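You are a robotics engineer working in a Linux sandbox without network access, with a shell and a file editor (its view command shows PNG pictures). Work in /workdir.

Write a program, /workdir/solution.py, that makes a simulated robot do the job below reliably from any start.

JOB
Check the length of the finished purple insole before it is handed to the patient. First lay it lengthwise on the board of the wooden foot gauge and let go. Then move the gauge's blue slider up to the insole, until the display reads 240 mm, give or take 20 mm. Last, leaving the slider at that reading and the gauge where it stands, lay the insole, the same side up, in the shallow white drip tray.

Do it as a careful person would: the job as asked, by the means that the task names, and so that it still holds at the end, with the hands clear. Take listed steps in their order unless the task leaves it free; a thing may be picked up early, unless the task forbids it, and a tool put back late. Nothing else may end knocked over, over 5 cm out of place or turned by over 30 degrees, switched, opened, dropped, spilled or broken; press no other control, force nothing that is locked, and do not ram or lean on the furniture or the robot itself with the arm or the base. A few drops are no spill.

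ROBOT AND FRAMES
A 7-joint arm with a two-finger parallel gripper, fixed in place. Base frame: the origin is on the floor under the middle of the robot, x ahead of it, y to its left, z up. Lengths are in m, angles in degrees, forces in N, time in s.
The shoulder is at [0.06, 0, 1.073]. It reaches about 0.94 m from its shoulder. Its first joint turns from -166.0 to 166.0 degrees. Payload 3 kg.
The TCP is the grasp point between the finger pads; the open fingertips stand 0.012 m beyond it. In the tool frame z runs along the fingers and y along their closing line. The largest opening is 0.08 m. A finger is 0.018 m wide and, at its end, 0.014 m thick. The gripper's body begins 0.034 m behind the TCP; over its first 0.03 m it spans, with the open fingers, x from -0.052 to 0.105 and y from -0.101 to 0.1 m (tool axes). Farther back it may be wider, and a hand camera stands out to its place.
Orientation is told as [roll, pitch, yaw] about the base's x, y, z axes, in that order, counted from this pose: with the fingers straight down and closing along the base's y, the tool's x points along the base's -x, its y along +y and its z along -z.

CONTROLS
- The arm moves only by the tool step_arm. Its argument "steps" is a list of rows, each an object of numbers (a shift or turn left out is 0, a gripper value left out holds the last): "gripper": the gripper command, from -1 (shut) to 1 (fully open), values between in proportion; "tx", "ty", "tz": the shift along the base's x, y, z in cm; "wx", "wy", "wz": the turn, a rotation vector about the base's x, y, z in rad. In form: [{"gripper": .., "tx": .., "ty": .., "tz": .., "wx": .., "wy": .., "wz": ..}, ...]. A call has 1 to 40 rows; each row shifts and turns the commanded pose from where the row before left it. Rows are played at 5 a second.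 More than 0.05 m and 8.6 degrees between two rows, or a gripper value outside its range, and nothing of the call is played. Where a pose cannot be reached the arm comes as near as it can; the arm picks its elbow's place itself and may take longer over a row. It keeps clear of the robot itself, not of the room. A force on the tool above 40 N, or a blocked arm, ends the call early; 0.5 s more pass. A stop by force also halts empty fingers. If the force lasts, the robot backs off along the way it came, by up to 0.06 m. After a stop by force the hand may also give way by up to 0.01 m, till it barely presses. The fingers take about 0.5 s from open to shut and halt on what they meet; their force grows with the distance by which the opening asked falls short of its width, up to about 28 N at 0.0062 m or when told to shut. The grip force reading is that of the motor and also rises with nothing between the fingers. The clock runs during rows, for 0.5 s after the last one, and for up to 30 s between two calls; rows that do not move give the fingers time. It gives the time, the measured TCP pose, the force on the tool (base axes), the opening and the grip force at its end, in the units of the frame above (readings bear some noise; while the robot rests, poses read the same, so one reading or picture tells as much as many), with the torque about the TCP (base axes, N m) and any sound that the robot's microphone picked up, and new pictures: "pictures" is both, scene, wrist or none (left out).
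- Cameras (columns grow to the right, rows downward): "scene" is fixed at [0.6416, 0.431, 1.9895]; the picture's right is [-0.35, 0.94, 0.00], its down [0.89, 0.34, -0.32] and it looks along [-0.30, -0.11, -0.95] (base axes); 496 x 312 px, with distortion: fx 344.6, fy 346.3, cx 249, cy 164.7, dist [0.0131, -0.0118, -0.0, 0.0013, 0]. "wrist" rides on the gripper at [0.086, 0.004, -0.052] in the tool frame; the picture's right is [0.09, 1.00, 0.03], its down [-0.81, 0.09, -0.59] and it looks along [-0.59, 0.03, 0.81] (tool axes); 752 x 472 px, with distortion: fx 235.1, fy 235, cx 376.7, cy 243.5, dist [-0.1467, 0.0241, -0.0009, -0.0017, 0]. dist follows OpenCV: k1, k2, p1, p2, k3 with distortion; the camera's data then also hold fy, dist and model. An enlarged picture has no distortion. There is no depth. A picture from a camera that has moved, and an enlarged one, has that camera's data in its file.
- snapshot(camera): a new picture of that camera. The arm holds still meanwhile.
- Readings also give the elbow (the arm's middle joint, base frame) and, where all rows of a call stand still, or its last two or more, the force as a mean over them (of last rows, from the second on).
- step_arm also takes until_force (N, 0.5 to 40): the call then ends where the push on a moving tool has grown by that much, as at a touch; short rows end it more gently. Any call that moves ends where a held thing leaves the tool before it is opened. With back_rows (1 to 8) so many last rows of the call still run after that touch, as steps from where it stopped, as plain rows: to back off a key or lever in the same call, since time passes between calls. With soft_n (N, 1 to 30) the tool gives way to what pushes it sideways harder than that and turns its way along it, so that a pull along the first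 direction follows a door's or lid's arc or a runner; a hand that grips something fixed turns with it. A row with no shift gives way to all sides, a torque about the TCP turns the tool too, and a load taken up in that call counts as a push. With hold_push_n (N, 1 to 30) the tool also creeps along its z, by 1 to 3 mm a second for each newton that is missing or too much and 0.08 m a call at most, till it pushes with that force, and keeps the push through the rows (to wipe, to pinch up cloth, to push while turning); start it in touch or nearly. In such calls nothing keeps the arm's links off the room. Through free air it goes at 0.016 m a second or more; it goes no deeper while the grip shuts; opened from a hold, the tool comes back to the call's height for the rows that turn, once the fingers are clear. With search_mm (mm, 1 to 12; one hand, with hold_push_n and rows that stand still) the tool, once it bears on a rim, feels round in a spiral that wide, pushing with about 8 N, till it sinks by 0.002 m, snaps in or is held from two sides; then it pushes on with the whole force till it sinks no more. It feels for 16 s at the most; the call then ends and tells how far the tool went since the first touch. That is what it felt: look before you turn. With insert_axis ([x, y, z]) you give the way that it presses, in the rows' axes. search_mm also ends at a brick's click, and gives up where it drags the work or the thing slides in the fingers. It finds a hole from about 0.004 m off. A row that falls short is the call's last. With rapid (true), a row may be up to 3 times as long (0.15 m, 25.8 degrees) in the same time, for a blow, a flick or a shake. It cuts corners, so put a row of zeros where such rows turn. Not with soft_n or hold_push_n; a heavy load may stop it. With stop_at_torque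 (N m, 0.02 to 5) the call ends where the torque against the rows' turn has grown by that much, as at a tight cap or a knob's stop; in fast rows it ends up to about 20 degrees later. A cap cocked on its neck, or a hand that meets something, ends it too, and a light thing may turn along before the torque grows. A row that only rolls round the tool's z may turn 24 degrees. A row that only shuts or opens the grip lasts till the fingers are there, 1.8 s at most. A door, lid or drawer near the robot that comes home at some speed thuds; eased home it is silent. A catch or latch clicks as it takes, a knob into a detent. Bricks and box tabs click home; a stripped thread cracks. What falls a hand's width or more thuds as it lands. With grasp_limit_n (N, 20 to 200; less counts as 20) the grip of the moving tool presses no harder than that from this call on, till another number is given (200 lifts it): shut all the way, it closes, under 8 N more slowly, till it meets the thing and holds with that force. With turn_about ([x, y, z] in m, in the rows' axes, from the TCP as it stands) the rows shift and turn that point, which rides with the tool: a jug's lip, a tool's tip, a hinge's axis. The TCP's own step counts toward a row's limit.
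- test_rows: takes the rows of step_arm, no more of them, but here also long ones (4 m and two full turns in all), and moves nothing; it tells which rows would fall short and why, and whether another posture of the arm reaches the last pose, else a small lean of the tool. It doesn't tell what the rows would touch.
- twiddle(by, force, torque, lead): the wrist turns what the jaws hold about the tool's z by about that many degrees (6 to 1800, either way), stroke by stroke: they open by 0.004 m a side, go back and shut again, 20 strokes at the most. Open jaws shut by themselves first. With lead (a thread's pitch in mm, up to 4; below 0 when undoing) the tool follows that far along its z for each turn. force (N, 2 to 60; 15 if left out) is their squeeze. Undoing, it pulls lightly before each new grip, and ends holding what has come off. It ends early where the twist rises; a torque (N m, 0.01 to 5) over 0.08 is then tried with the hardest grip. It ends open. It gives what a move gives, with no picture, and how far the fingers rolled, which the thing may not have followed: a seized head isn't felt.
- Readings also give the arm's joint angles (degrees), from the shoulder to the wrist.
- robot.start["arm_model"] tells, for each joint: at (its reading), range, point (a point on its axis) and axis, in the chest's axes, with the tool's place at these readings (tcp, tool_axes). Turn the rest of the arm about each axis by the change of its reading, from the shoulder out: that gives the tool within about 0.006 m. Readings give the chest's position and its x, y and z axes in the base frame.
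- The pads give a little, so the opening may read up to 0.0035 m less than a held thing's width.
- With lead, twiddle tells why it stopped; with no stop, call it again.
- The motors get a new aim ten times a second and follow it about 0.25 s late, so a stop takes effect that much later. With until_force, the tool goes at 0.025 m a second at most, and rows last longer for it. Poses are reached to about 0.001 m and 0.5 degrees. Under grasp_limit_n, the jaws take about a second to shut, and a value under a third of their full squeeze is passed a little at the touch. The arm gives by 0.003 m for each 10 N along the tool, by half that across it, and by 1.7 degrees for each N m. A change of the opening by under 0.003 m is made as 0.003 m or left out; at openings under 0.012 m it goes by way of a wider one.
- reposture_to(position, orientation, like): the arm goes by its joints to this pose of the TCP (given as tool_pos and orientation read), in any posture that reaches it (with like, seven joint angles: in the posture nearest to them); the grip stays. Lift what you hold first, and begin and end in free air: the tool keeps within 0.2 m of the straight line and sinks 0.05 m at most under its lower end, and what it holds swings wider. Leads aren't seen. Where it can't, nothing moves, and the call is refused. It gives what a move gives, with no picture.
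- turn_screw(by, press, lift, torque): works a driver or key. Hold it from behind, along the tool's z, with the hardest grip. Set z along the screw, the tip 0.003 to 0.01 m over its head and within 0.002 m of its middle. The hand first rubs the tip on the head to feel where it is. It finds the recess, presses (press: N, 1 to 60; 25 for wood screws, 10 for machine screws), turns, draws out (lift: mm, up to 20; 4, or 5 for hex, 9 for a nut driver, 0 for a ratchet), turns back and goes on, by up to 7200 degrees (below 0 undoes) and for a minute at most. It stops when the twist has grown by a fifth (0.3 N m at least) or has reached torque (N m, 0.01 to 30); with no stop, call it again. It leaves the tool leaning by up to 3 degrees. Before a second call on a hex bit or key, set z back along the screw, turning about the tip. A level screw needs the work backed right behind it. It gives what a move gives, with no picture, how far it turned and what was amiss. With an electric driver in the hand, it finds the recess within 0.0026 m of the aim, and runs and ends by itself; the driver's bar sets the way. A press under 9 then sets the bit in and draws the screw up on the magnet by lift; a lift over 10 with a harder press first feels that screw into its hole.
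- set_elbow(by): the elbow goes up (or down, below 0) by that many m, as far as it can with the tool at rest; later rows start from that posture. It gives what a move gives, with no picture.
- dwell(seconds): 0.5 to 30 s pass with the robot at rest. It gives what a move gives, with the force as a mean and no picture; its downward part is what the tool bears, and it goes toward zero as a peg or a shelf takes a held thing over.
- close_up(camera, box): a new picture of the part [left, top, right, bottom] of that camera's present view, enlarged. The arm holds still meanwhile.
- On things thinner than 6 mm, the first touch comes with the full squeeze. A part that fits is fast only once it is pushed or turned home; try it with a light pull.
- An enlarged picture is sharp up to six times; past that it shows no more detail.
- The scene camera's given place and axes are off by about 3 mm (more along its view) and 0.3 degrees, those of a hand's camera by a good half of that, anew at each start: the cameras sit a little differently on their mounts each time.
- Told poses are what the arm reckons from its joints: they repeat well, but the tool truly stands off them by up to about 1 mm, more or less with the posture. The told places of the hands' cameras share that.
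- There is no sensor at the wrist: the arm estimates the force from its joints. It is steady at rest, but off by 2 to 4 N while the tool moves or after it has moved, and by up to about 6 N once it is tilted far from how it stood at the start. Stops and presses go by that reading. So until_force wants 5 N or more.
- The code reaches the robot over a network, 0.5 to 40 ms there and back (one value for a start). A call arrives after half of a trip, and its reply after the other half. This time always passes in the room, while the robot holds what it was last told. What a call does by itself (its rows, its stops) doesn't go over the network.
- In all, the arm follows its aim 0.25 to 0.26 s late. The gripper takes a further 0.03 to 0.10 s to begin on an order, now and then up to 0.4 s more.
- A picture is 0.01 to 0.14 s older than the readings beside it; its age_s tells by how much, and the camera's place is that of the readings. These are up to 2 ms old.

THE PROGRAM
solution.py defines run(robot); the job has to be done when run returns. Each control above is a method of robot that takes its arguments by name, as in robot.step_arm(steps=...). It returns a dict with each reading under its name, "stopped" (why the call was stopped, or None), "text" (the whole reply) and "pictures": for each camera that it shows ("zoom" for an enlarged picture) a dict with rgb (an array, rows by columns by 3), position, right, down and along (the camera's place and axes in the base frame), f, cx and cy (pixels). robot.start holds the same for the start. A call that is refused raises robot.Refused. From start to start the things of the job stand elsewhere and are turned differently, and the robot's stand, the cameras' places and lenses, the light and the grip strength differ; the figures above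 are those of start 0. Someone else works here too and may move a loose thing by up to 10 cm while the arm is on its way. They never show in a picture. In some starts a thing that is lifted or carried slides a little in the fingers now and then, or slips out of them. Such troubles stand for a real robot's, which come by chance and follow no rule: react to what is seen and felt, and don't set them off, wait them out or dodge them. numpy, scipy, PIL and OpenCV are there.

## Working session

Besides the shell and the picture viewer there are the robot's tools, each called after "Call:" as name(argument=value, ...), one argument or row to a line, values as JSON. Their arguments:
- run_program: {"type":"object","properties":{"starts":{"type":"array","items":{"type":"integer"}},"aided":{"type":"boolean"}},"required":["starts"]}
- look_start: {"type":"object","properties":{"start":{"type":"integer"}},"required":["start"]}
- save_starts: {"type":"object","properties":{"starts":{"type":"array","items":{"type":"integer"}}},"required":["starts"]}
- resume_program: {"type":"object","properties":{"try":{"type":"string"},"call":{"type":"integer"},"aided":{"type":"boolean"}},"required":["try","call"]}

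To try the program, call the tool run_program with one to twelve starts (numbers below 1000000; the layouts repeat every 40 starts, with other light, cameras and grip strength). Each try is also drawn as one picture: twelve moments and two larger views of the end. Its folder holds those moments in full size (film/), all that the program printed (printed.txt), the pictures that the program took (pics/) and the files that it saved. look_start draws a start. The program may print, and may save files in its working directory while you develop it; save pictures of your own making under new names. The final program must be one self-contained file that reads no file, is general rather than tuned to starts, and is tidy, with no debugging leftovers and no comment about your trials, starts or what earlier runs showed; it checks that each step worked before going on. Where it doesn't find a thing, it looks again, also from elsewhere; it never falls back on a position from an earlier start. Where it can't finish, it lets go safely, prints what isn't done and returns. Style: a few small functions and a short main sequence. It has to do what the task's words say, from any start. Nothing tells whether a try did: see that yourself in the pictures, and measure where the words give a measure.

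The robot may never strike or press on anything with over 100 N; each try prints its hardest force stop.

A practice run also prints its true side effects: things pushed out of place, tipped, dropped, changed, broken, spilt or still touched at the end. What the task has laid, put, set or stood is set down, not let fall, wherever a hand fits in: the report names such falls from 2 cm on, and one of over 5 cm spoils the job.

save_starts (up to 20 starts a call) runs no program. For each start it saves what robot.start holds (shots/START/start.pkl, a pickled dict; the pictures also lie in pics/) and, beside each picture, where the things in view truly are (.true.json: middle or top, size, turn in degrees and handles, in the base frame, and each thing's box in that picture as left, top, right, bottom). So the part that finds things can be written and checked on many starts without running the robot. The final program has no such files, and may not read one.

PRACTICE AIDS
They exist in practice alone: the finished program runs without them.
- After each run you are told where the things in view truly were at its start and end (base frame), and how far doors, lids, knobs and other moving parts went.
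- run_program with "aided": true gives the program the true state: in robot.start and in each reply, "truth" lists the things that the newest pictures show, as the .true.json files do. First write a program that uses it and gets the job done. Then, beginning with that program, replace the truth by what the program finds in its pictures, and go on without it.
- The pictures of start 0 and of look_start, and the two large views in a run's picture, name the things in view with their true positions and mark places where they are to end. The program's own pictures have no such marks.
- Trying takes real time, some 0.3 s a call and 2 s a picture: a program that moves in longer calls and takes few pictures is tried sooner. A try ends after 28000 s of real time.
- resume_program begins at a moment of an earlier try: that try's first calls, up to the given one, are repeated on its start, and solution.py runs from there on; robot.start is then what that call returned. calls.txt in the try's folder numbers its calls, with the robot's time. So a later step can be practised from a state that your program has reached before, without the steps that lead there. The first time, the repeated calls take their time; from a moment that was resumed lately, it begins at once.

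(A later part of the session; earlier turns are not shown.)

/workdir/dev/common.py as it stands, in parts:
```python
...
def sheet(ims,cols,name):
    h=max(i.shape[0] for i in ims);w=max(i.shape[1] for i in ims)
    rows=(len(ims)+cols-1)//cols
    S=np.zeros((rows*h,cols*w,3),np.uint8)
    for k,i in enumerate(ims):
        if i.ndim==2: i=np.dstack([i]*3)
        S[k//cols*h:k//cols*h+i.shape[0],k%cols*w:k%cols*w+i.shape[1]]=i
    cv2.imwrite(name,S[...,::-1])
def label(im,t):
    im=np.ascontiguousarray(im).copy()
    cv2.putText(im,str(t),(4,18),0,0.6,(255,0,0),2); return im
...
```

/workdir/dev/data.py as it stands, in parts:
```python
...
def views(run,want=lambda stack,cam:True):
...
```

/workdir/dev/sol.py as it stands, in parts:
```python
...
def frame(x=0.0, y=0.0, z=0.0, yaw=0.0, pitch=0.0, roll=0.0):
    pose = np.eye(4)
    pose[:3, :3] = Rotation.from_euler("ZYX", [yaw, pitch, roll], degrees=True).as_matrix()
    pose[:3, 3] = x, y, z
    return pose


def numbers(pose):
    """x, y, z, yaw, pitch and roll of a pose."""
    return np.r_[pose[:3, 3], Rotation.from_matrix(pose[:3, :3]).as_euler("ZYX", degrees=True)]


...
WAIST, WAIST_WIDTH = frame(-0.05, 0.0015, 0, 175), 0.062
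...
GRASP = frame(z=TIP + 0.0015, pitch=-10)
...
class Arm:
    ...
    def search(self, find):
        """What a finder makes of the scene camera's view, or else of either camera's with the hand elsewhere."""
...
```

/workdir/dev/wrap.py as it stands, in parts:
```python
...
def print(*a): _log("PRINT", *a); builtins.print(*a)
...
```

Call:
run_program(
  starts=[8,10,11,13,14,15],
  aided=true,
)

```text
start 8: the program ran to its end; ended at 539 s after 292 calls; force stops 1, the hardest at 40 N; side effects: none; picture: runs/011_start8/film.png
truly, at the start (base frame, m): finished insole middle [0.317, 0.306, 0.934], turned 140.0 degrees; foot gauge board top [0.114, 0.558, 0.94], turned -40.0 degrees; foot gauge slider middle [0.242, 0.461, 0.958], slid to 0.0 (shut 0.0, open 0.13); drip mat top [0.615, 0.204, 0.93], turned 50.0 degrees; drip tray middle [0.615, 0.204, 0.93], turned 50.0 degrees; cotton jar lid middle [0.668, 0.407, 1.056], turned -40.0 degrees; cotton jar middle [0.668, 0.407, 0.997], turned -40.0 degrees; towel dispenser cover middle [0.714, 0.406, 1.398], turned to -0.0 degrees (shut 0.0, open 92.0)
truly, at the end (base frame, m): finished insole middle [0.61, 0.207, 0.938], turned -106.0 degrees; foot gauge board top [0.119, 0.555, 0.94], turned -39.0 degrees; foot gauge slider middle [0.207, 0.492, 0.958], slid to 0.0526 (shut 0.0, open 0.13); drip mat top [0.615, 0.203, 0.93], turned 50.0 degrees; drip tray middle [0.615, 0.203, 0.93], turned 50.0 degrees; cotton jar lid middle [0.668, 0.407, 1.056], turned -40.0 degrees; cotton jar middle [0.668, 0.407, 0.997], turned -40.0 degrees; cold tap middle [0.616, 0.504, 0.962], turned to 0.0 degrees (shut 0.0, open 120.0); towel dispenser cover middle [0.714, 0.406, 1.398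], turned to -0.0 degrees (shut 0.0, open 92.0); hot tap middle [0.488, 0.611, 0.962], turned to 0.0 degrees (shut 0.0, open 120.0)
truly, parts that move: foot gauge slider slides from 0 (shut) to 130 (open) mm: 0 at the start, 0 to 54.5 on the way, 52.6 at the end; towel dispenser cover turns from 0 (shut) to 92 (open) degrees: -0 at the start, -0 to -0 on the way, -0 at the end; hot tap turns from 0 (shut) to 120 (open) degrees: 0 at the start, 0 to 0 on the way, 0 at the end; cold tap turns from 0 (shut) to 120 (open) degrees: 0 at the start, 0 to 0 on the way, 0 at the end; air pump power switch turns from -10 (shut) to 10 (open) degrees: -10 at the start, -10 to -10 on the way, -10 at the end; pot autoclave start button slides from 0 (shut) to 3 (open) mm: -0 at the start, -0 to -0 on the way, -0 at the end; drawer unit top drawer slides from 0 (shut) to 280 (open) mm: 0 at the start, 0 to 0 on the way, 0 at the end
lay_on_gauge: TEST DROP
lay_on_gauge: the fingers missed the insole
lay_on_gauge: stopped in row 5: the held thing left the tool; the commanded pose is now the measured one
lay_on_gauge: stopped in row 2: the held thing left the tool; the commanded pose is now the measured one
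lay_on_gauge: the fingers missed the insole
lay_on_gauge: the fingers missed the insole
lay_in_tray: TEST DROP
lay_in_tray: TEST DROP
lay_in_tray: the fingers missed the insole
margin -0.02222016313588529
Done.

start 10: the program ran to its end; ended at 433 s after 235 calls; force stops 0; side effects: none; picture: runs/011_start10/film.png
truly, at the start (base frame, m): finished insole middle [0.349, 0.32, 0.938], turned -42.0 degrees; foot gauge board top [0.134, 0.589, 0.943], turned -42.0 degrees; foot gauge slider middle [0.258, 0.486, 0.961], slid to 0.0 (shut 0.0, open 0.13); drip mat top [0.615, 0.204, 0.933], turned 52.0 degrees; cotton jar lid middle [0.683, 0.419, 1.06], turned -42.0 degrees; drip tray middle [0.615, 0.204, 0.933], turned 52.0 degrees; cotton jar middle [0.683, 0.419, 1.001], turned -42.0 degrees; towel dispenser cover middle [0.728, 0.416, 1.402], turned to -0.0 degrees (shut 0.0, open 92.0); cold tap middle [0.633, 0.517, 0.965], turned to 0.0 degrees (shut 0.0, open 120.0)
truly, at the end (base frame, m): finished insole middle [0.611, 0.207, 0.942], turned -104.0 degrees; foot gauge board top [0.133, 0.588, 0.943], turned -42.0 degrees; foot gauge slider middle [0.221, 0.518, 0.961], slid to 0.0485 (shut 0.0, open 0.13); drip mat top [0.615, 0.204, 0.933], turned 52.0 degrees; drip tray middle [0.615, 0.204, 0.933], turned 52.0 degrees; cotton jar lid middle [0.683, 0.419, 1.06], turned -42.0 degrees; cotton jar middle [0.683, 0.419, 1.001], turned -42.0 degrees; cold tap middle [0.633, 0.517, 0.965], turned to 0.0 degrees (shut 0.0, open 120.0); towel dispenser cover middle [0.728, 0.416, 1.402], turned to -0.0 degrees (shut 0.0, open 92.0); hot tap middle [0.509, 0.628, 0.965], turned to 0.0 degrees (shut 0.0, open 120.0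)
truly, parts that move: foot gauge slider slides from 0 (shut) to 130 (open) mm: 0 at the start, 0 to 50.3 on the way, 48.5 at the end; towel dispenser cover turns from 0 (shut) to 92 (open) degrees: -0 at the start, -0 to -0 on the way, -0 at the end; cold tap turns from 0 (shut) to 120 (open) degrees: 0 at the start, 0 to 0 on the way, 0 at the end; air pump power switch turns from -10 (shut) to 10 (open) degrees: -10 at the start, -10 to -10 on the way, -10 at the end; hot tap turns from 0 (shut) to 120 (open) degrees: 0 at the start, 0 to 0 on the way, 0 at the end; pot autoclave latch turns from 0 (shut) to 90 (open) degrees: 0 at the start, 0 to 0 on the way, 0 at the end; pot autoclave lid turns from 0 (shut) to 95 (open) degrees: -0 at the start, -0 to -0 on the way, -0 at the end; pot autoclave start button slides from 0 (shut) to 3 (open) mm: -0 at the start, -0 to -0 on the way, -0 at the end
lay_on_gauge: TEST DROP
lay_on_gauge: the fingers missed the insole
lay_in_tray: TEST DROP
lay_in_tray: the fingers missed the insole
lay_in_tray: TEST DROP
lay_in_tray: the fingers missed the insole
margin -0.021318295599190823
Done.

start 11: the program ran to its end; ended at 162 s after 96 calls; force stops 6, the hardest at 54 N; side effects: made insole was dropped, not set down; finished insole was let fall 9 cm into its place; picture: runs/011_start11/film.png
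truly, at the start (base frame, m): finished insole middle [0.372, 0.323, 0.942], turned -51.0 degrees; foot gauge board top [0.144, 0.598, 0.948], turned -42.0 degrees; foot gauge slider middle [0.268, 0.495, 0.966], slid to 0.0 (shut 0.0, open 0.13); drip mat top [0.633, 0.226, 0.938], turned 48.0 degrees; foot gauge middle [0.141, 0.58, 0.964], turned -42.0 degrees
truly, at the end (base frame, m): finished insole middle [0.437, 0.466, 0.905], turned -11.0 degrees; foot gauge board top [0.144, 0.598, 0.948], turned -42.0 degrees; foot gauge slider middle [0.268, 0.496, 0.966], slid to 0.0004 (shut 0.0, open 0.13); drip mat top [0.633, 0.226, 0.938], turned 48.0 degrees; hot tap middle [0.519, 0.637, 0.97], turned to 0.0 degrees (shut 0.0, open 120.0); cold tap middle [0.643, 0.525, 0.97], turned to 0.0 degrees (shut 0.0, open 120.0); air pump power switch middle [0.312, 0.715, 0.996], turned to -10.0 degrees (shut -10.0, open 10.0); cotton jar lid middle [0.693, 0.427, 1.064], turned -42.0 degrees; cotton jar middle [0.693, 0.427, 1.005], turned -42.0 degrees; air pump middle [0.276, 0.736, 0.97], turned -42.0 degrees; air pump cord middle [0.354, 0.777, 0.944]; foot gauge middle [0.141, 0.58, 0.964], turned -42.0 degrees; drip tray middle [0.633, 0.226, 0.938], turned 48.0 degrees; air pump plug middle [0.305, 0.907, 1.034], turned -42.0 degrees; pot autoclave plug middle [0.305, 0.907, 1.134], turned -42.0 degrees; pot autoclave cord middle [0.25, 0.88, 0.986]
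truly, parts that move: foot gauge slider slides from 0 (shut) to 130 (open) mm: 0 at the start, 0 to 0.4 on the way, 0.4 at the end; air pump power switch turns from -10 (shut) to 10 (open) degrees: -10 at the start, -10 to -10 on the way, -10 at the end; hot tap turns from 0 (shut) to 120 (open) degrees: 0 at the start, 0 to 0 on the way, 0 at the end; pot autoclave latch turns from 0 (shut) to 90 (open) degrees: 0 at the start, 0 to 0 on the way, 0 at the end; pot autoclave start button slides from 0 (shut) to 3 (open) mm: -0 at the start, -0 to -0 on the way, -0 at the end; cold tap turns from 0 (shut) to 120 (open) degrees: 0 at the start, 0 to 0 on the way, 0 at the end; pot autoclave lid turns from 0 (shut) to 95 (open) degrees: -0 at the start, -0 to -0 on the way, -0 at the end; drawer unit top drawer slides from 0 (shut) to 280 (open) mm: 0 at the start, 0 to 0 on the way, 0 at the end
lay_on_gauge: TEST DROP
lay_on_gauge: the insole has been moved
lay_on_gauge: the insole is not seen
lay_on_gauge: stopped in row 12: the force on the tool passed its limit at 54 N (the readings are from after the stop); the commanded pose is now the measured one
lay_on_gauge: stopped in row 12: the force on the tool passed its limit at 42 N (the readings are from after the stop); the commanded pose is now the measured one
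lay_on_gauge: stopped in row 11: the force on the tool passed its limit at 40 N (the readings are from after the stop); the commanded pose is now the measured one
lay_on_gauge: stopped in row 12: the force on the tool passed its limit at 48 N (the readings are from after the stop); the commanded pose is now the measured one
lay_on_gauge: stopped in row 12: the force on the tool passed its limit at 40 N (the readings are from after the stop); the commanded pose is now the measured one
lay_on_gauge: stopped in row 12: the force on the tool passed its limit at 49 N (the readings are from after the stop); the commanded pose is now the measured one
Not done: lay_on_gauge, measure, lay_in_tray

start 13: the program ran to its end; ended at 354 s after 216 calls; force stops 1, the hardest at 40 N; side effects: none; picture: runs/011_start13/film.png
truly, at the start (base frame, m): finished insole middle [0.494, 0.25, 0.94], turned 133.0 degrees; foot gauge board top [0.278, 0.566, 0.946], turned -47.0 degrees; foot gauge slider middle [0.393, 0.453, 0.964], slid to 0.0 (shut 0.0, open 0.13); drip mat top [0.732, 0.153, 0.936], turned 43.0 degrees; pot autoclave latch middle [0.284, 0.76, 1.274], turned to 0.0 degrees (shut 0.0, open 90.0); foot gauge middle [0.274, 0.549, 0.962], turned -47.0 degrees; pot autoclave start button middle [0.133, 0.714, 0.972], slid to -0.0 (shut 0.0, open 0.003); pot autoclave lid middle [0.157, 0.878, 1.249], turned to -0.0 degrees (shut 0.0, open 95.0); air pump power switch middle [0.455, 0.669, 0.994], turned to -10.0 degrees (shut -10.0, open 10.0); air pump middle [0.422, 0.692, 0.968], turned -47.0 degrees
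truly, at the end (base frame, m): finished insole middle [0.728, 0.156, 0.944], turned -113.0 degrees; foot gauge board top [0.278, 0.567, 0.946], turned -47.0 degrees; foot gauge slider middle [0.351, 0.498, 0.964], slid to 0.0612 (shut 0.0, open 0.13); drip mat top [0.731, 0.153, 0.936], turned 43.0 degrees; drip tray middle [0.731, 0.153, 0.936], turned 43.0 degrees; cotton jar lid middle [0.809, 0.348, 1.062], turned -47.0 degrees; cotton jar middle [0.809, 0.348, 1.003], turned -47.0 degrees; cold tap middle [0.769, 0.45, 0.968], turned to 0.0 degrees (shut 0.0, open 120.0); towel dispenser cover middle [0.855, 0.341, 1.405], turned to -0.0 degrees (shut 0.0, open 92.0); hot tap middle [0.655, 0.572, 0.968], turned to 0.0 degrees (shut 0.0, open 120.0)
truly, parts that move: foot gauge slider slides from 0 (shut) to 130 (open) mm: 0 at the start, 0 to 61.2 on the way, 61.2 at the end; pot autoclave latch turns from 0 (shut) to 90 (open) degrees: 0 at the start, 0 to 0 on the way, 0 at the end; pot autoclave start button slides from 0 (shut) to 3 (open) mm: -0 at the start, -0 to -0 on the way, -0 at the end; pot autoclave lid turns from 0 (shut) to 95 (open) degrees: -0 at the start, -0 to -0 on the way, -0 at the end; air pump power switch turns from -10 (shut) to 10 (open) degrees: -10 at the start, -10 to -10 on the way, -10 at the end; hot tap turns from 0 (shut) to 120 (open) degrees: 0 at the start, 0 to 0 on the way, 0 at the end; cold tap turns from 0 (shut) to 120 (open) degrees: 0 at the start, 0 to 0 on the way, 0 at the end; drawer unit top drawer slides from 0 (shut) to 280 (open) mm: 0 at the start, 0 to 0 on the way, 0 at the end
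lay_on_gauge: TEST DROP
lay_on_gauge: stopped in row 6: the held thing left the tool; the commanded pose is now the measured one
lay_on_gauge: stopped in row 7: the held thing left the tool; the commanded pose is now the measured one
lay_on_gauge: stopped in row 1: the force on the tool passed its limit at 40 N (the readings are from after the stop); the commanded pose is now the measured one
lay_in_tray: stopped in row 5: the held thing left the tool; the commanded pose is now the measured one
lay_in_tray: TEST DROP
lay_in_tray: TEST DROP
margin -0.022859390716137268
Done.

start 14: the program ran to its end; ended at 367 s after 209 calls; force stops 0; side effects: none; picture: runs/011_start14/film.png
truly, at the start (base frame, m): finished insole middle [0.389, 0.278, 0.942], turned -43.0 degrees; foot gauge board top [0.194, 0.584, 0.948], turned -49.0 degrees; foot gauge slider middle [0.306, 0.468, 0.966], slid to 0.0 (shut 0.0, open 0.13); drip mat top [0.636, 0.158, 0.938], turned 41.0 degrees; foot gauge middle [0.19, 0.567, 0.964], turned -49.0 degrees; pot autoclave start button middle [0.054, 0.736, 0.974], slid to -0.0 (shut 0.0, open 0.003); pot autoclave latch middle [0.206, 0.778, 1.276], turned to 0.0 degrees (shut 0.0, open 90.0)
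truly, at the end (base frame, m): finished insole middle [0.634, 0.163, 0.946], turned -115.0 degrees; foot gauge board top [0.194, 0.584, 0.948], turned -49.0 degrees; foot gauge slider middle [0.271, 0.507, 0.966], slid to 0.0525 (shut 0.0, open 0.13); drip mat top [0.636, 0.158, 0.938], turned 41.0 degrees; drip tray middle [0.636, 0.158, 0.938], turned 41.0 degrees; cotton jar lid middle [0.719, 0.351, 1.064], turned -49.0 degrees; cotton jar middle [0.719, 0.351, 1.005], turned -49.0 degrees; cold tap middle [0.682, 0.454, 0.97], turned to 0.0 degrees (shut 0.0, open 120.0); towel dispenser cover middle [0.765, 0.343, 1.407], turned to -0.0 degrees (shut 0.0, open 92.0); hot tap middle [0.572, 0.579, 0.97], turned to 0.0 degrees (shut 0.0, open 120.0)
truly, parts that move: foot gauge slider slides from 0 (shut) to 130 (open) mm: 0 at the start, 0 to 52.6 on the way, 52.5 at the end; pot autoclave start button slides from 0 (shut) to 3 (open) mm: -0 at the start, -0 to -0 on the way, -0 at the end; pot autoclave latch turns from 0 (shut) to 90 (open) degrees: 0 at the start, 0 to 0 on the way, 0 at the end; air pump power switch turns from -10 (shut) to 10 (open) degrees: -10 at the start, -10 to -10 on the way, -10 at the end; hot tap turns from 0 (shut) to 120 (open) degrees: 0 at the start, 0 to 0 on the way, 0 at the end; cold tap turns from 0 (shut) to 120 (open) degrees: 0 at the start, 0 to 0 on the way, 0 at the end; pot autoclave lid turns from 0 (shut) to 95 (open) degrees: -0 at the start, -0 to -0 on the way, -0 at the end; drawer unit top drawer slides from 0 (shut) to 280 (open) mm: 0 at the start, 0 to 0 on the way, 0 at the end
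lay_on_gauge: TEST DROP
lay_on_gauge: there is no room for the fingers beside the insole
lay_on_gauge: TEST DROP
lay_in_tray: TEST DROP
margin -0.021218784511013944
Done.

start 15: the program ran to its end; ended at 205 s after 123 calls; force stops 8, the hardest at 80 N; side effects: made insole was dropped, not set down; finished insole was let fall 9 cm into its place; picture: runs/011_start15/film.png
truly, at the start (base frame, m): finished insole middle [0.492, 0.103, 0.936], turned -45.0 degrees; foot gauge board top [0.277, 0.426, 0.941], turned -48.0 degrees; foot gauge slider middle [0.389, 0.311, 0.96], slid to 0.0 (shut 0.0, open 0.13); drip mat top [0.721, 0.003, 0.931], turned 42.0 degrees; drip tray middle [0.721, 0.003, 0.931], turned 42.0 degrees
truly, at the end (base frame, m): finished insole middle [0.55, 0.254, 0.894], turned -30.0 degrees; foot gauge board top [0.277, 0.426, 0.941], turned -48.0 degrees; foot gauge slider middle [0.389, 0.311, 0.96], slid to 0.0003 (shut 0.0, open 0.13); drip mat top [0.721, 0.003, 0.931], turned 42.0 degrees; hot tap middle [0.654, 0.424, 0.964], turned to 0.0 degrees (shut 0.0, open 120.0); cold tap middle [0.765, 0.299, 0.964], turned to 0.0 degrees (shut 0.0, open 120.0); air pump power switch middle [0.457, 0.525, 0.989], turned to -10.0 degrees (shut -10.0, open 10.0); cotton jar lid middle [0.803, 0.196, 1.058], turned -48.0 degrees; cotton jar middle [0.803, 0.196, 0.999], turned -48.0 degrees; air pump middle [0.424, 0.549, 0.964], turned -48.0 degrees; foot gauge middle [0.272, 0.409, 0.957], turned -48.0 degrees; air pump cord middle [0.505, 0.581, 0.938]; drip tray middle [0.721, 0.003, 0.931], turned 42.0 degrees; air pump plug middle [0.472, 0.716, 1.027], turned -48.0 degrees; pot autoclave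 plug middle [0.472, 0.716, 1.127], turned -48.0 degrees; pot autoclave cord middle [0.413, 0.695, 0.98]
truly, parts that move: foot gauge slider slides from 0 (shut) to 130 (open) mm: 0 at the start, 0 to 0.3 on the way, 0.3 at the end; air pump power switch turns from -10 (shut) to 10 (open) degrees: -10 at the start, -10 to -10 on the way, -10 at the end; hot tap turns from 0 (shut) to 120 (open) degrees: 0 at the start, 0 to 0 on the way, 0 at the end; pot autoclave latch turns from 0 (shut) to 90 (open) degrees: 0 at the start, 0 to 0 on the way, 0 at the end; pot autoclave start button slides from 0 (shut) to 3 (open) mm: -0 at the start, -0 to -0 on the way, -0 at the end; cold tap turns from 0 (shut) to 120 (open) degrees: 0 at the start, 0 to 0 on the way, 0 at the end; pot autoclave lid turns from 0 (shut) to 95 (open) degrees: -0 at the start, -0 to -0 on the way, -0 at the end; drawer unit top drawer slides from 0 (shut) to 280 (open) mm: 0 at the start, 0 to 0 on the way, 0 at the end
lay_on_gauge: stopped in row 4: the held thing left the tool; the commanded pose is now the measured one
lay_on_gauge: TEST DROP
lay_on_gauge: stopped in row 10: the force on the tool passed its limit at 80 N (the readings are from after the stop); the commanded pose is now the measured one
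lay_on_gauge: stopped in row 29: the force on the tool passed its limit at 50 N (the readings are from after the stop); the commanded pose is now the measured one
lay_on_gauge: stopped in row 11: the force on the tool passed its limit at 63 N (the readings are from after the stop); the commanded pose is now the measured one
lay_on_gauge: stopped in row 10: the force on the tool passed its limit at 70 N (the readings are from after the stop); the commanded pose is now the measured one
lay_on_gauge: stopped in row 10: the force on the tool passed its limit at 61 N (the readings are from after the stop); the commanded pose is now the measured one
lay_on_gauge: stopped in row 10: the force on the tool passed its limit at 59 N (the readings are from after the stop); the commanded pose is now the measured one
lay_on_gauge: stopped in row 10: the force on the tool passed its limit at 70 N (the readings are from after the stop); the commanded pose is now the measured one
Not done: lay_on_gauge, measure, lay_in_tray
```

```bash
cd /workdir/dev && ./dr 011; for s in 11 15; do ./lg 011_start$s | grep "passed its limit" | grep "#" | cut -c1-60 | head -3;  ./lg 011_start$s | grep fit_insole | tail -3; done; python - <<'E'
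from data import *
ims=[label(list(views(r,lambda s,c:s[-1] in('locate_insole',) and c=='wrist'))[-1].rgb,r) for r in ('011_start11','011_start15')]
sheet(ims,2,'a.png')
E
```

```text
--011_start10
 #44 t=76.6 [ 71.2 5.8 76.1 174.7 -9.3 0.3] TRUE ins [104.5 48.3 19.3 36. ] tilt 14
 #119 t=207.5 [ 22.2 7.8 78.1 175.2 -10.2 -0.1] TRUE ins [62. 47.7 20.3 35. ] tilt 16
 #189 t=355.9 [448.4 -29.8 32. 174.1 -10.1 1.2] TRUE ins [498.8 -34. -7.7 1. ] tilt 3
--011_start11
 #44 t=74.4 [131.7 6. 76.7 174.9 -9.4 -0.1] TRUE ins [306.1 97.9 -51.7 31. ] tilt 32
--011_start13
 #27 t=50.3 [156.2 -2.4 76. 175.1 -9.8 1. ] TRUE ins [246. -74.9 -6.7 15. ] tilt 7
 #41 t=75.8 [ 198.1 -81.5 60.8 -168.6 -13.9 -7.1] TRUE ins [241.8 -76.4 -6.7 17. ] tilt 7
 #55 t=100.3 [ 194.6 -82.7 65.7 -167.2 -13.9 -6.6] TRUE ins [234.7 -73.8 -6.7 17. ] tilt 8
 #142 t=233.8 [-66.9 7.3 49.6 174.9 -10.3 -0.2] TRUE ins [-16.4 4.4 -0.7 0. ] tilt 0
 #161 t=270.0 [ 78.1 5.8 76.3 175.4 -10.3 -1. ] TRUE ins [138.7 0.6 37.3 -11. ] tilt 30
 #186 t=313.9 [587.7 91.4 23. 109.1 -8.9 -0.7] TRUE ins [606.9 43.9 -10.7 -69. ] tilt 0
--011_start14
 #44 t=74.1 [ 98.3 4.5 76.5 175.4 -8.8 0.9] TRUE ins [116.7 49. 20.3 34.5] tilt 17
 #115 t=215.0 [-25.1 -4.7 75.1 175.1 -9.1 1.2] TRUE ins [25.2 -6.2 -0.7 0.5] tilt 0
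 #176 t=311.2 [128.2 -3.5 76.9 175.2 -10.3 0. ] TRUE ins [196.2 -57.4 10.3 5.5] tilt 15
--011_start15
 #42 t=70.6 [331.8 -29.7 30.3 176.2 -9.7 0.5] TRUE ins [378.2 -49.2 -13.7 -1.7] tilt 0
 #78 t=131.1 [128. 5.6 77.5 175.6 -9.8 0.4] TRUE ins [310.1 89.3 -55.7 18.3] tilt 35
--011_start8
 #27 t=49.8 [ 99. 5.9 76.9 175.2 -9.8 0.3] TRUE ins [87.3 48.4 17.3 33.9] tilt 12
 #55 t=100.7 [ 60.8 2.4 70.5 -143.7 -1.2 18. ] TRUE ins [101.7 26.5 17.3 47.9] tilt 19
 #70 t=126.8 [ 66.4 -5.7 42.4 -139.9 -1.3 17.5] TRUE ins [109.3 15.9 17.3 61.9] tilt 20
 #175 t=327.0 [ 52.5 7.2 76.8 175.9 -10.2 -0.2] TRUE ins [59.2 50.8 19.3 34.9] tilt 15
 #229 t=436.8 [447.4 -24. 27. 175.9 -10. -0.5] TRUE ins [497.4 -27. -7.7 5.9] tilt 3
 == fit_insole 0.7 [ 323.5 77.4 5.2 -161.3 -17.5 33.6] 1.0
 == fit_insole 0.99 [302.6 93.7 -50.4 30.6 30.9 -10. ] 1.0
 == fit_insole 0.6 [272.8 108. -97.3 10.2 0. 0. ] 1.0
 == fit_insole 0.85 [271.5 100.5 -70.2 155.9 42.4 -74.4] 1.0
 == fit_insole 0.98 [305.7 84.8 -52.1 18.8 32.4 -16. ] 1.0
 == fit_insole 0.66 [ 302.2 128.9 -142.9 -4. 0. 0. ] 1.0
```

View /workdir/dev/a.png

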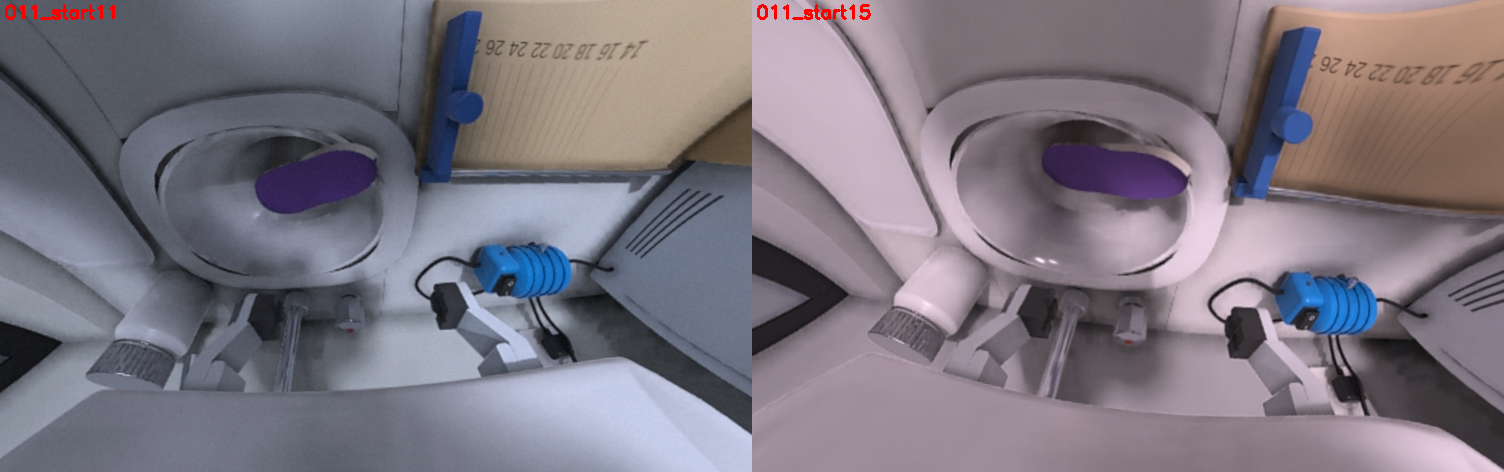

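```bash
cd /workdir/dev && cat > gr.py <<'E'
import sys,re,glob
from data import *
for d in sorted(glob.glob(f'/workdir/runs/{sys.argv[1]}_*')):
    L=open(d+'/log.txt').read().split('\n')
    vec=lambda l:np.array(re.search(r'\[([^\]]*)\]',l)[1].split(),float)
    F=lambda n:frame(*n[:3]/1000,*n[3:])
    for i,l in enumerate(L):
        if l=='>> straddle':
            j=i+1
            while not L[j].startswith('>>') and '!!' not in L[j]: j+=1
            seg=L[i:j]; f=[x for x in seg if 'fit_insole' in x]; c=[x for x in seg if re.match(r' +#\d+ t',x)]
            if not f: continue
            I=vec(f[-1]); rel=numbers(inv(F(I)@WAIST)@F(vec(c[-1]))@inv(GRASP))[2]*1000
            nxt=L[j].strip()[:32]+(' SLIP' if 'left the tool' in L[j+1] else '')
            if len(sys.argv)>2 or abs(I[4:]).max()>1.5 or nxt not in('>> carry','>> ease_out'): print(d[-7:],c[-1].split()[0],I.round().astype(int).tolist(),f"dz {rel:.1f} op",c[-1].split(' op ')[1][:6],nxt)
E
python gr.py 011; python gr.py 009 all | grep -v ease | awk '{printf "%s ", $(NF-4)}'
```

```text
start10 #58 [108, 49, 20, 36, -9, -11] dz 8.8 op 0.0 F  !! pick the fingers missed the i
start10 #71 [115, 34, 20, 52, -7, -19] dz 0.3 op 0.0616 >> carry
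start10 #134 [65, 47, 21, 35, -9, -13] dz 6.0 op 0.07 F >> ease_out
start10 #151 [57, 45, 20, 35, -9, -12] dz 5.4 op 0.0703 >> ease_out
start10 #169 [46, 41, 19, 36, -8, -11] dz 8.9 op 0.0 F  !! pick the fingers missed the i
start10 #184 [56, 27, 19, 50, -7, -16] dz -0.6 op 0.062  >> carry
start10 #205 [500, -34, -7, 2, -3, 0] dz 7.7 op 0.0238 !! pick the fingers missed the i
start10 #219 [504, -54, -8, 8, -3, 0] dz -4.6 op 0.0622 >> carry
start11 #53 [303, 96, -50, 31, 31, -9] dz 29.7 op 0.0701 !! straddle the insole has been 
start13 #40 [248, -75, -7, 15, 4, 7] dz -6.0 op 0.0625 >> carry SLIP
start13 #54 [244, -76, -7, 17, 4, 7] dz -4.0 op 0.0625 >> carry SLIP
start13 #68 [237, -75, -7, 17, 4, 7] dz -3.8 op 0.0625 >> carry
start13 #141 [-16, 1, -1, 0, 0, 0] dz -1.5 op 0.0616 >> carry SLIP
start13 #179 [137, -2, 38, -10, 26, -17] dz -5.1 op 0.0623 >> carry
start14 #57 [118, 48, 22, 35, -10, -15] dz 8.1 op 0.0688 >> ease_out
start14 #74 [110, 46, 20, 36, -9, -14] dz 7.2 op 0.0695 >> ease_out
start14 #91 [100, 45, 19, 37, -9, -12] dz 6.8 op 0.0688 >> ease_out
start14 #110 [90, 43, 18, 37, -8, -10] dz -4.3 op 0.0619 >> carry
start14 #191 [195, -56, 12, 6, 13, 8] dz -5.0 op 0.0619 >> carry
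_start8 #41 [90, 47, 18, 34, -8, -9] dz 8.9 op 0.0 F  !! pick the fingers missed the i
_start8 #54 [104, 25, 19, 44, -7, -19] dz 0.4 op 0.0616 >> carry SLIP
_start8 #69 [106, 25, 19, 48, -6, -18] dz 0.5 op 0.0623 >> carry SLIP
_start8 #84 [111, 14, 18, 62, -6, -20] dz 7.1 op 0.0 F  !! pick the fingers missed the i
_start8 #97 [121, 15, 18, 85, -6, -19] dz 5.5 op 0.0 F  !! pick the fingers missed the i
_start8 #109 [137, 24, 10, 98, -4, -7] dz 19.5 op 0.0692 >> ease_out
_start8 #127 [100, 30, 6, 98, -4, 0] dz 0.6 op 0.0616 >> carry
_start8 #190 [62, 50, 19, 35, -9, -12] dz 5.6 op 0.0688 >> ease_out
_start8 #207 [53, 46, 18, 35, -8, -11] dz 5.1 op 0.0688 >> ease_out
_start8 #224 [41, 42, 17, 36, -8, -10] dz -4.9 op 0.0623 >> carry
_start8 #244 [499, -28, -8, 6, -3, 0] dz 5.6 op 0.0692 >> ease_out
_start8 #262 [496, -38, -8, 6, -3, 0] dz 3.6 op 0.0274 !! pick the fingers missed the i
_start8 #276 [495, -54, -9, 6, -3, -1] dz -4.1 op 0.0619 >> carry
0.4 -0.9 0.5 -0.3 0.1 -1.2 op 0.6 -0.2 0.6 -1.6 1.0 0.3 -0.2 -0.2 -0.6 0.2 straddle straddle straddle straddle straddle 0.0 -1.3 
```

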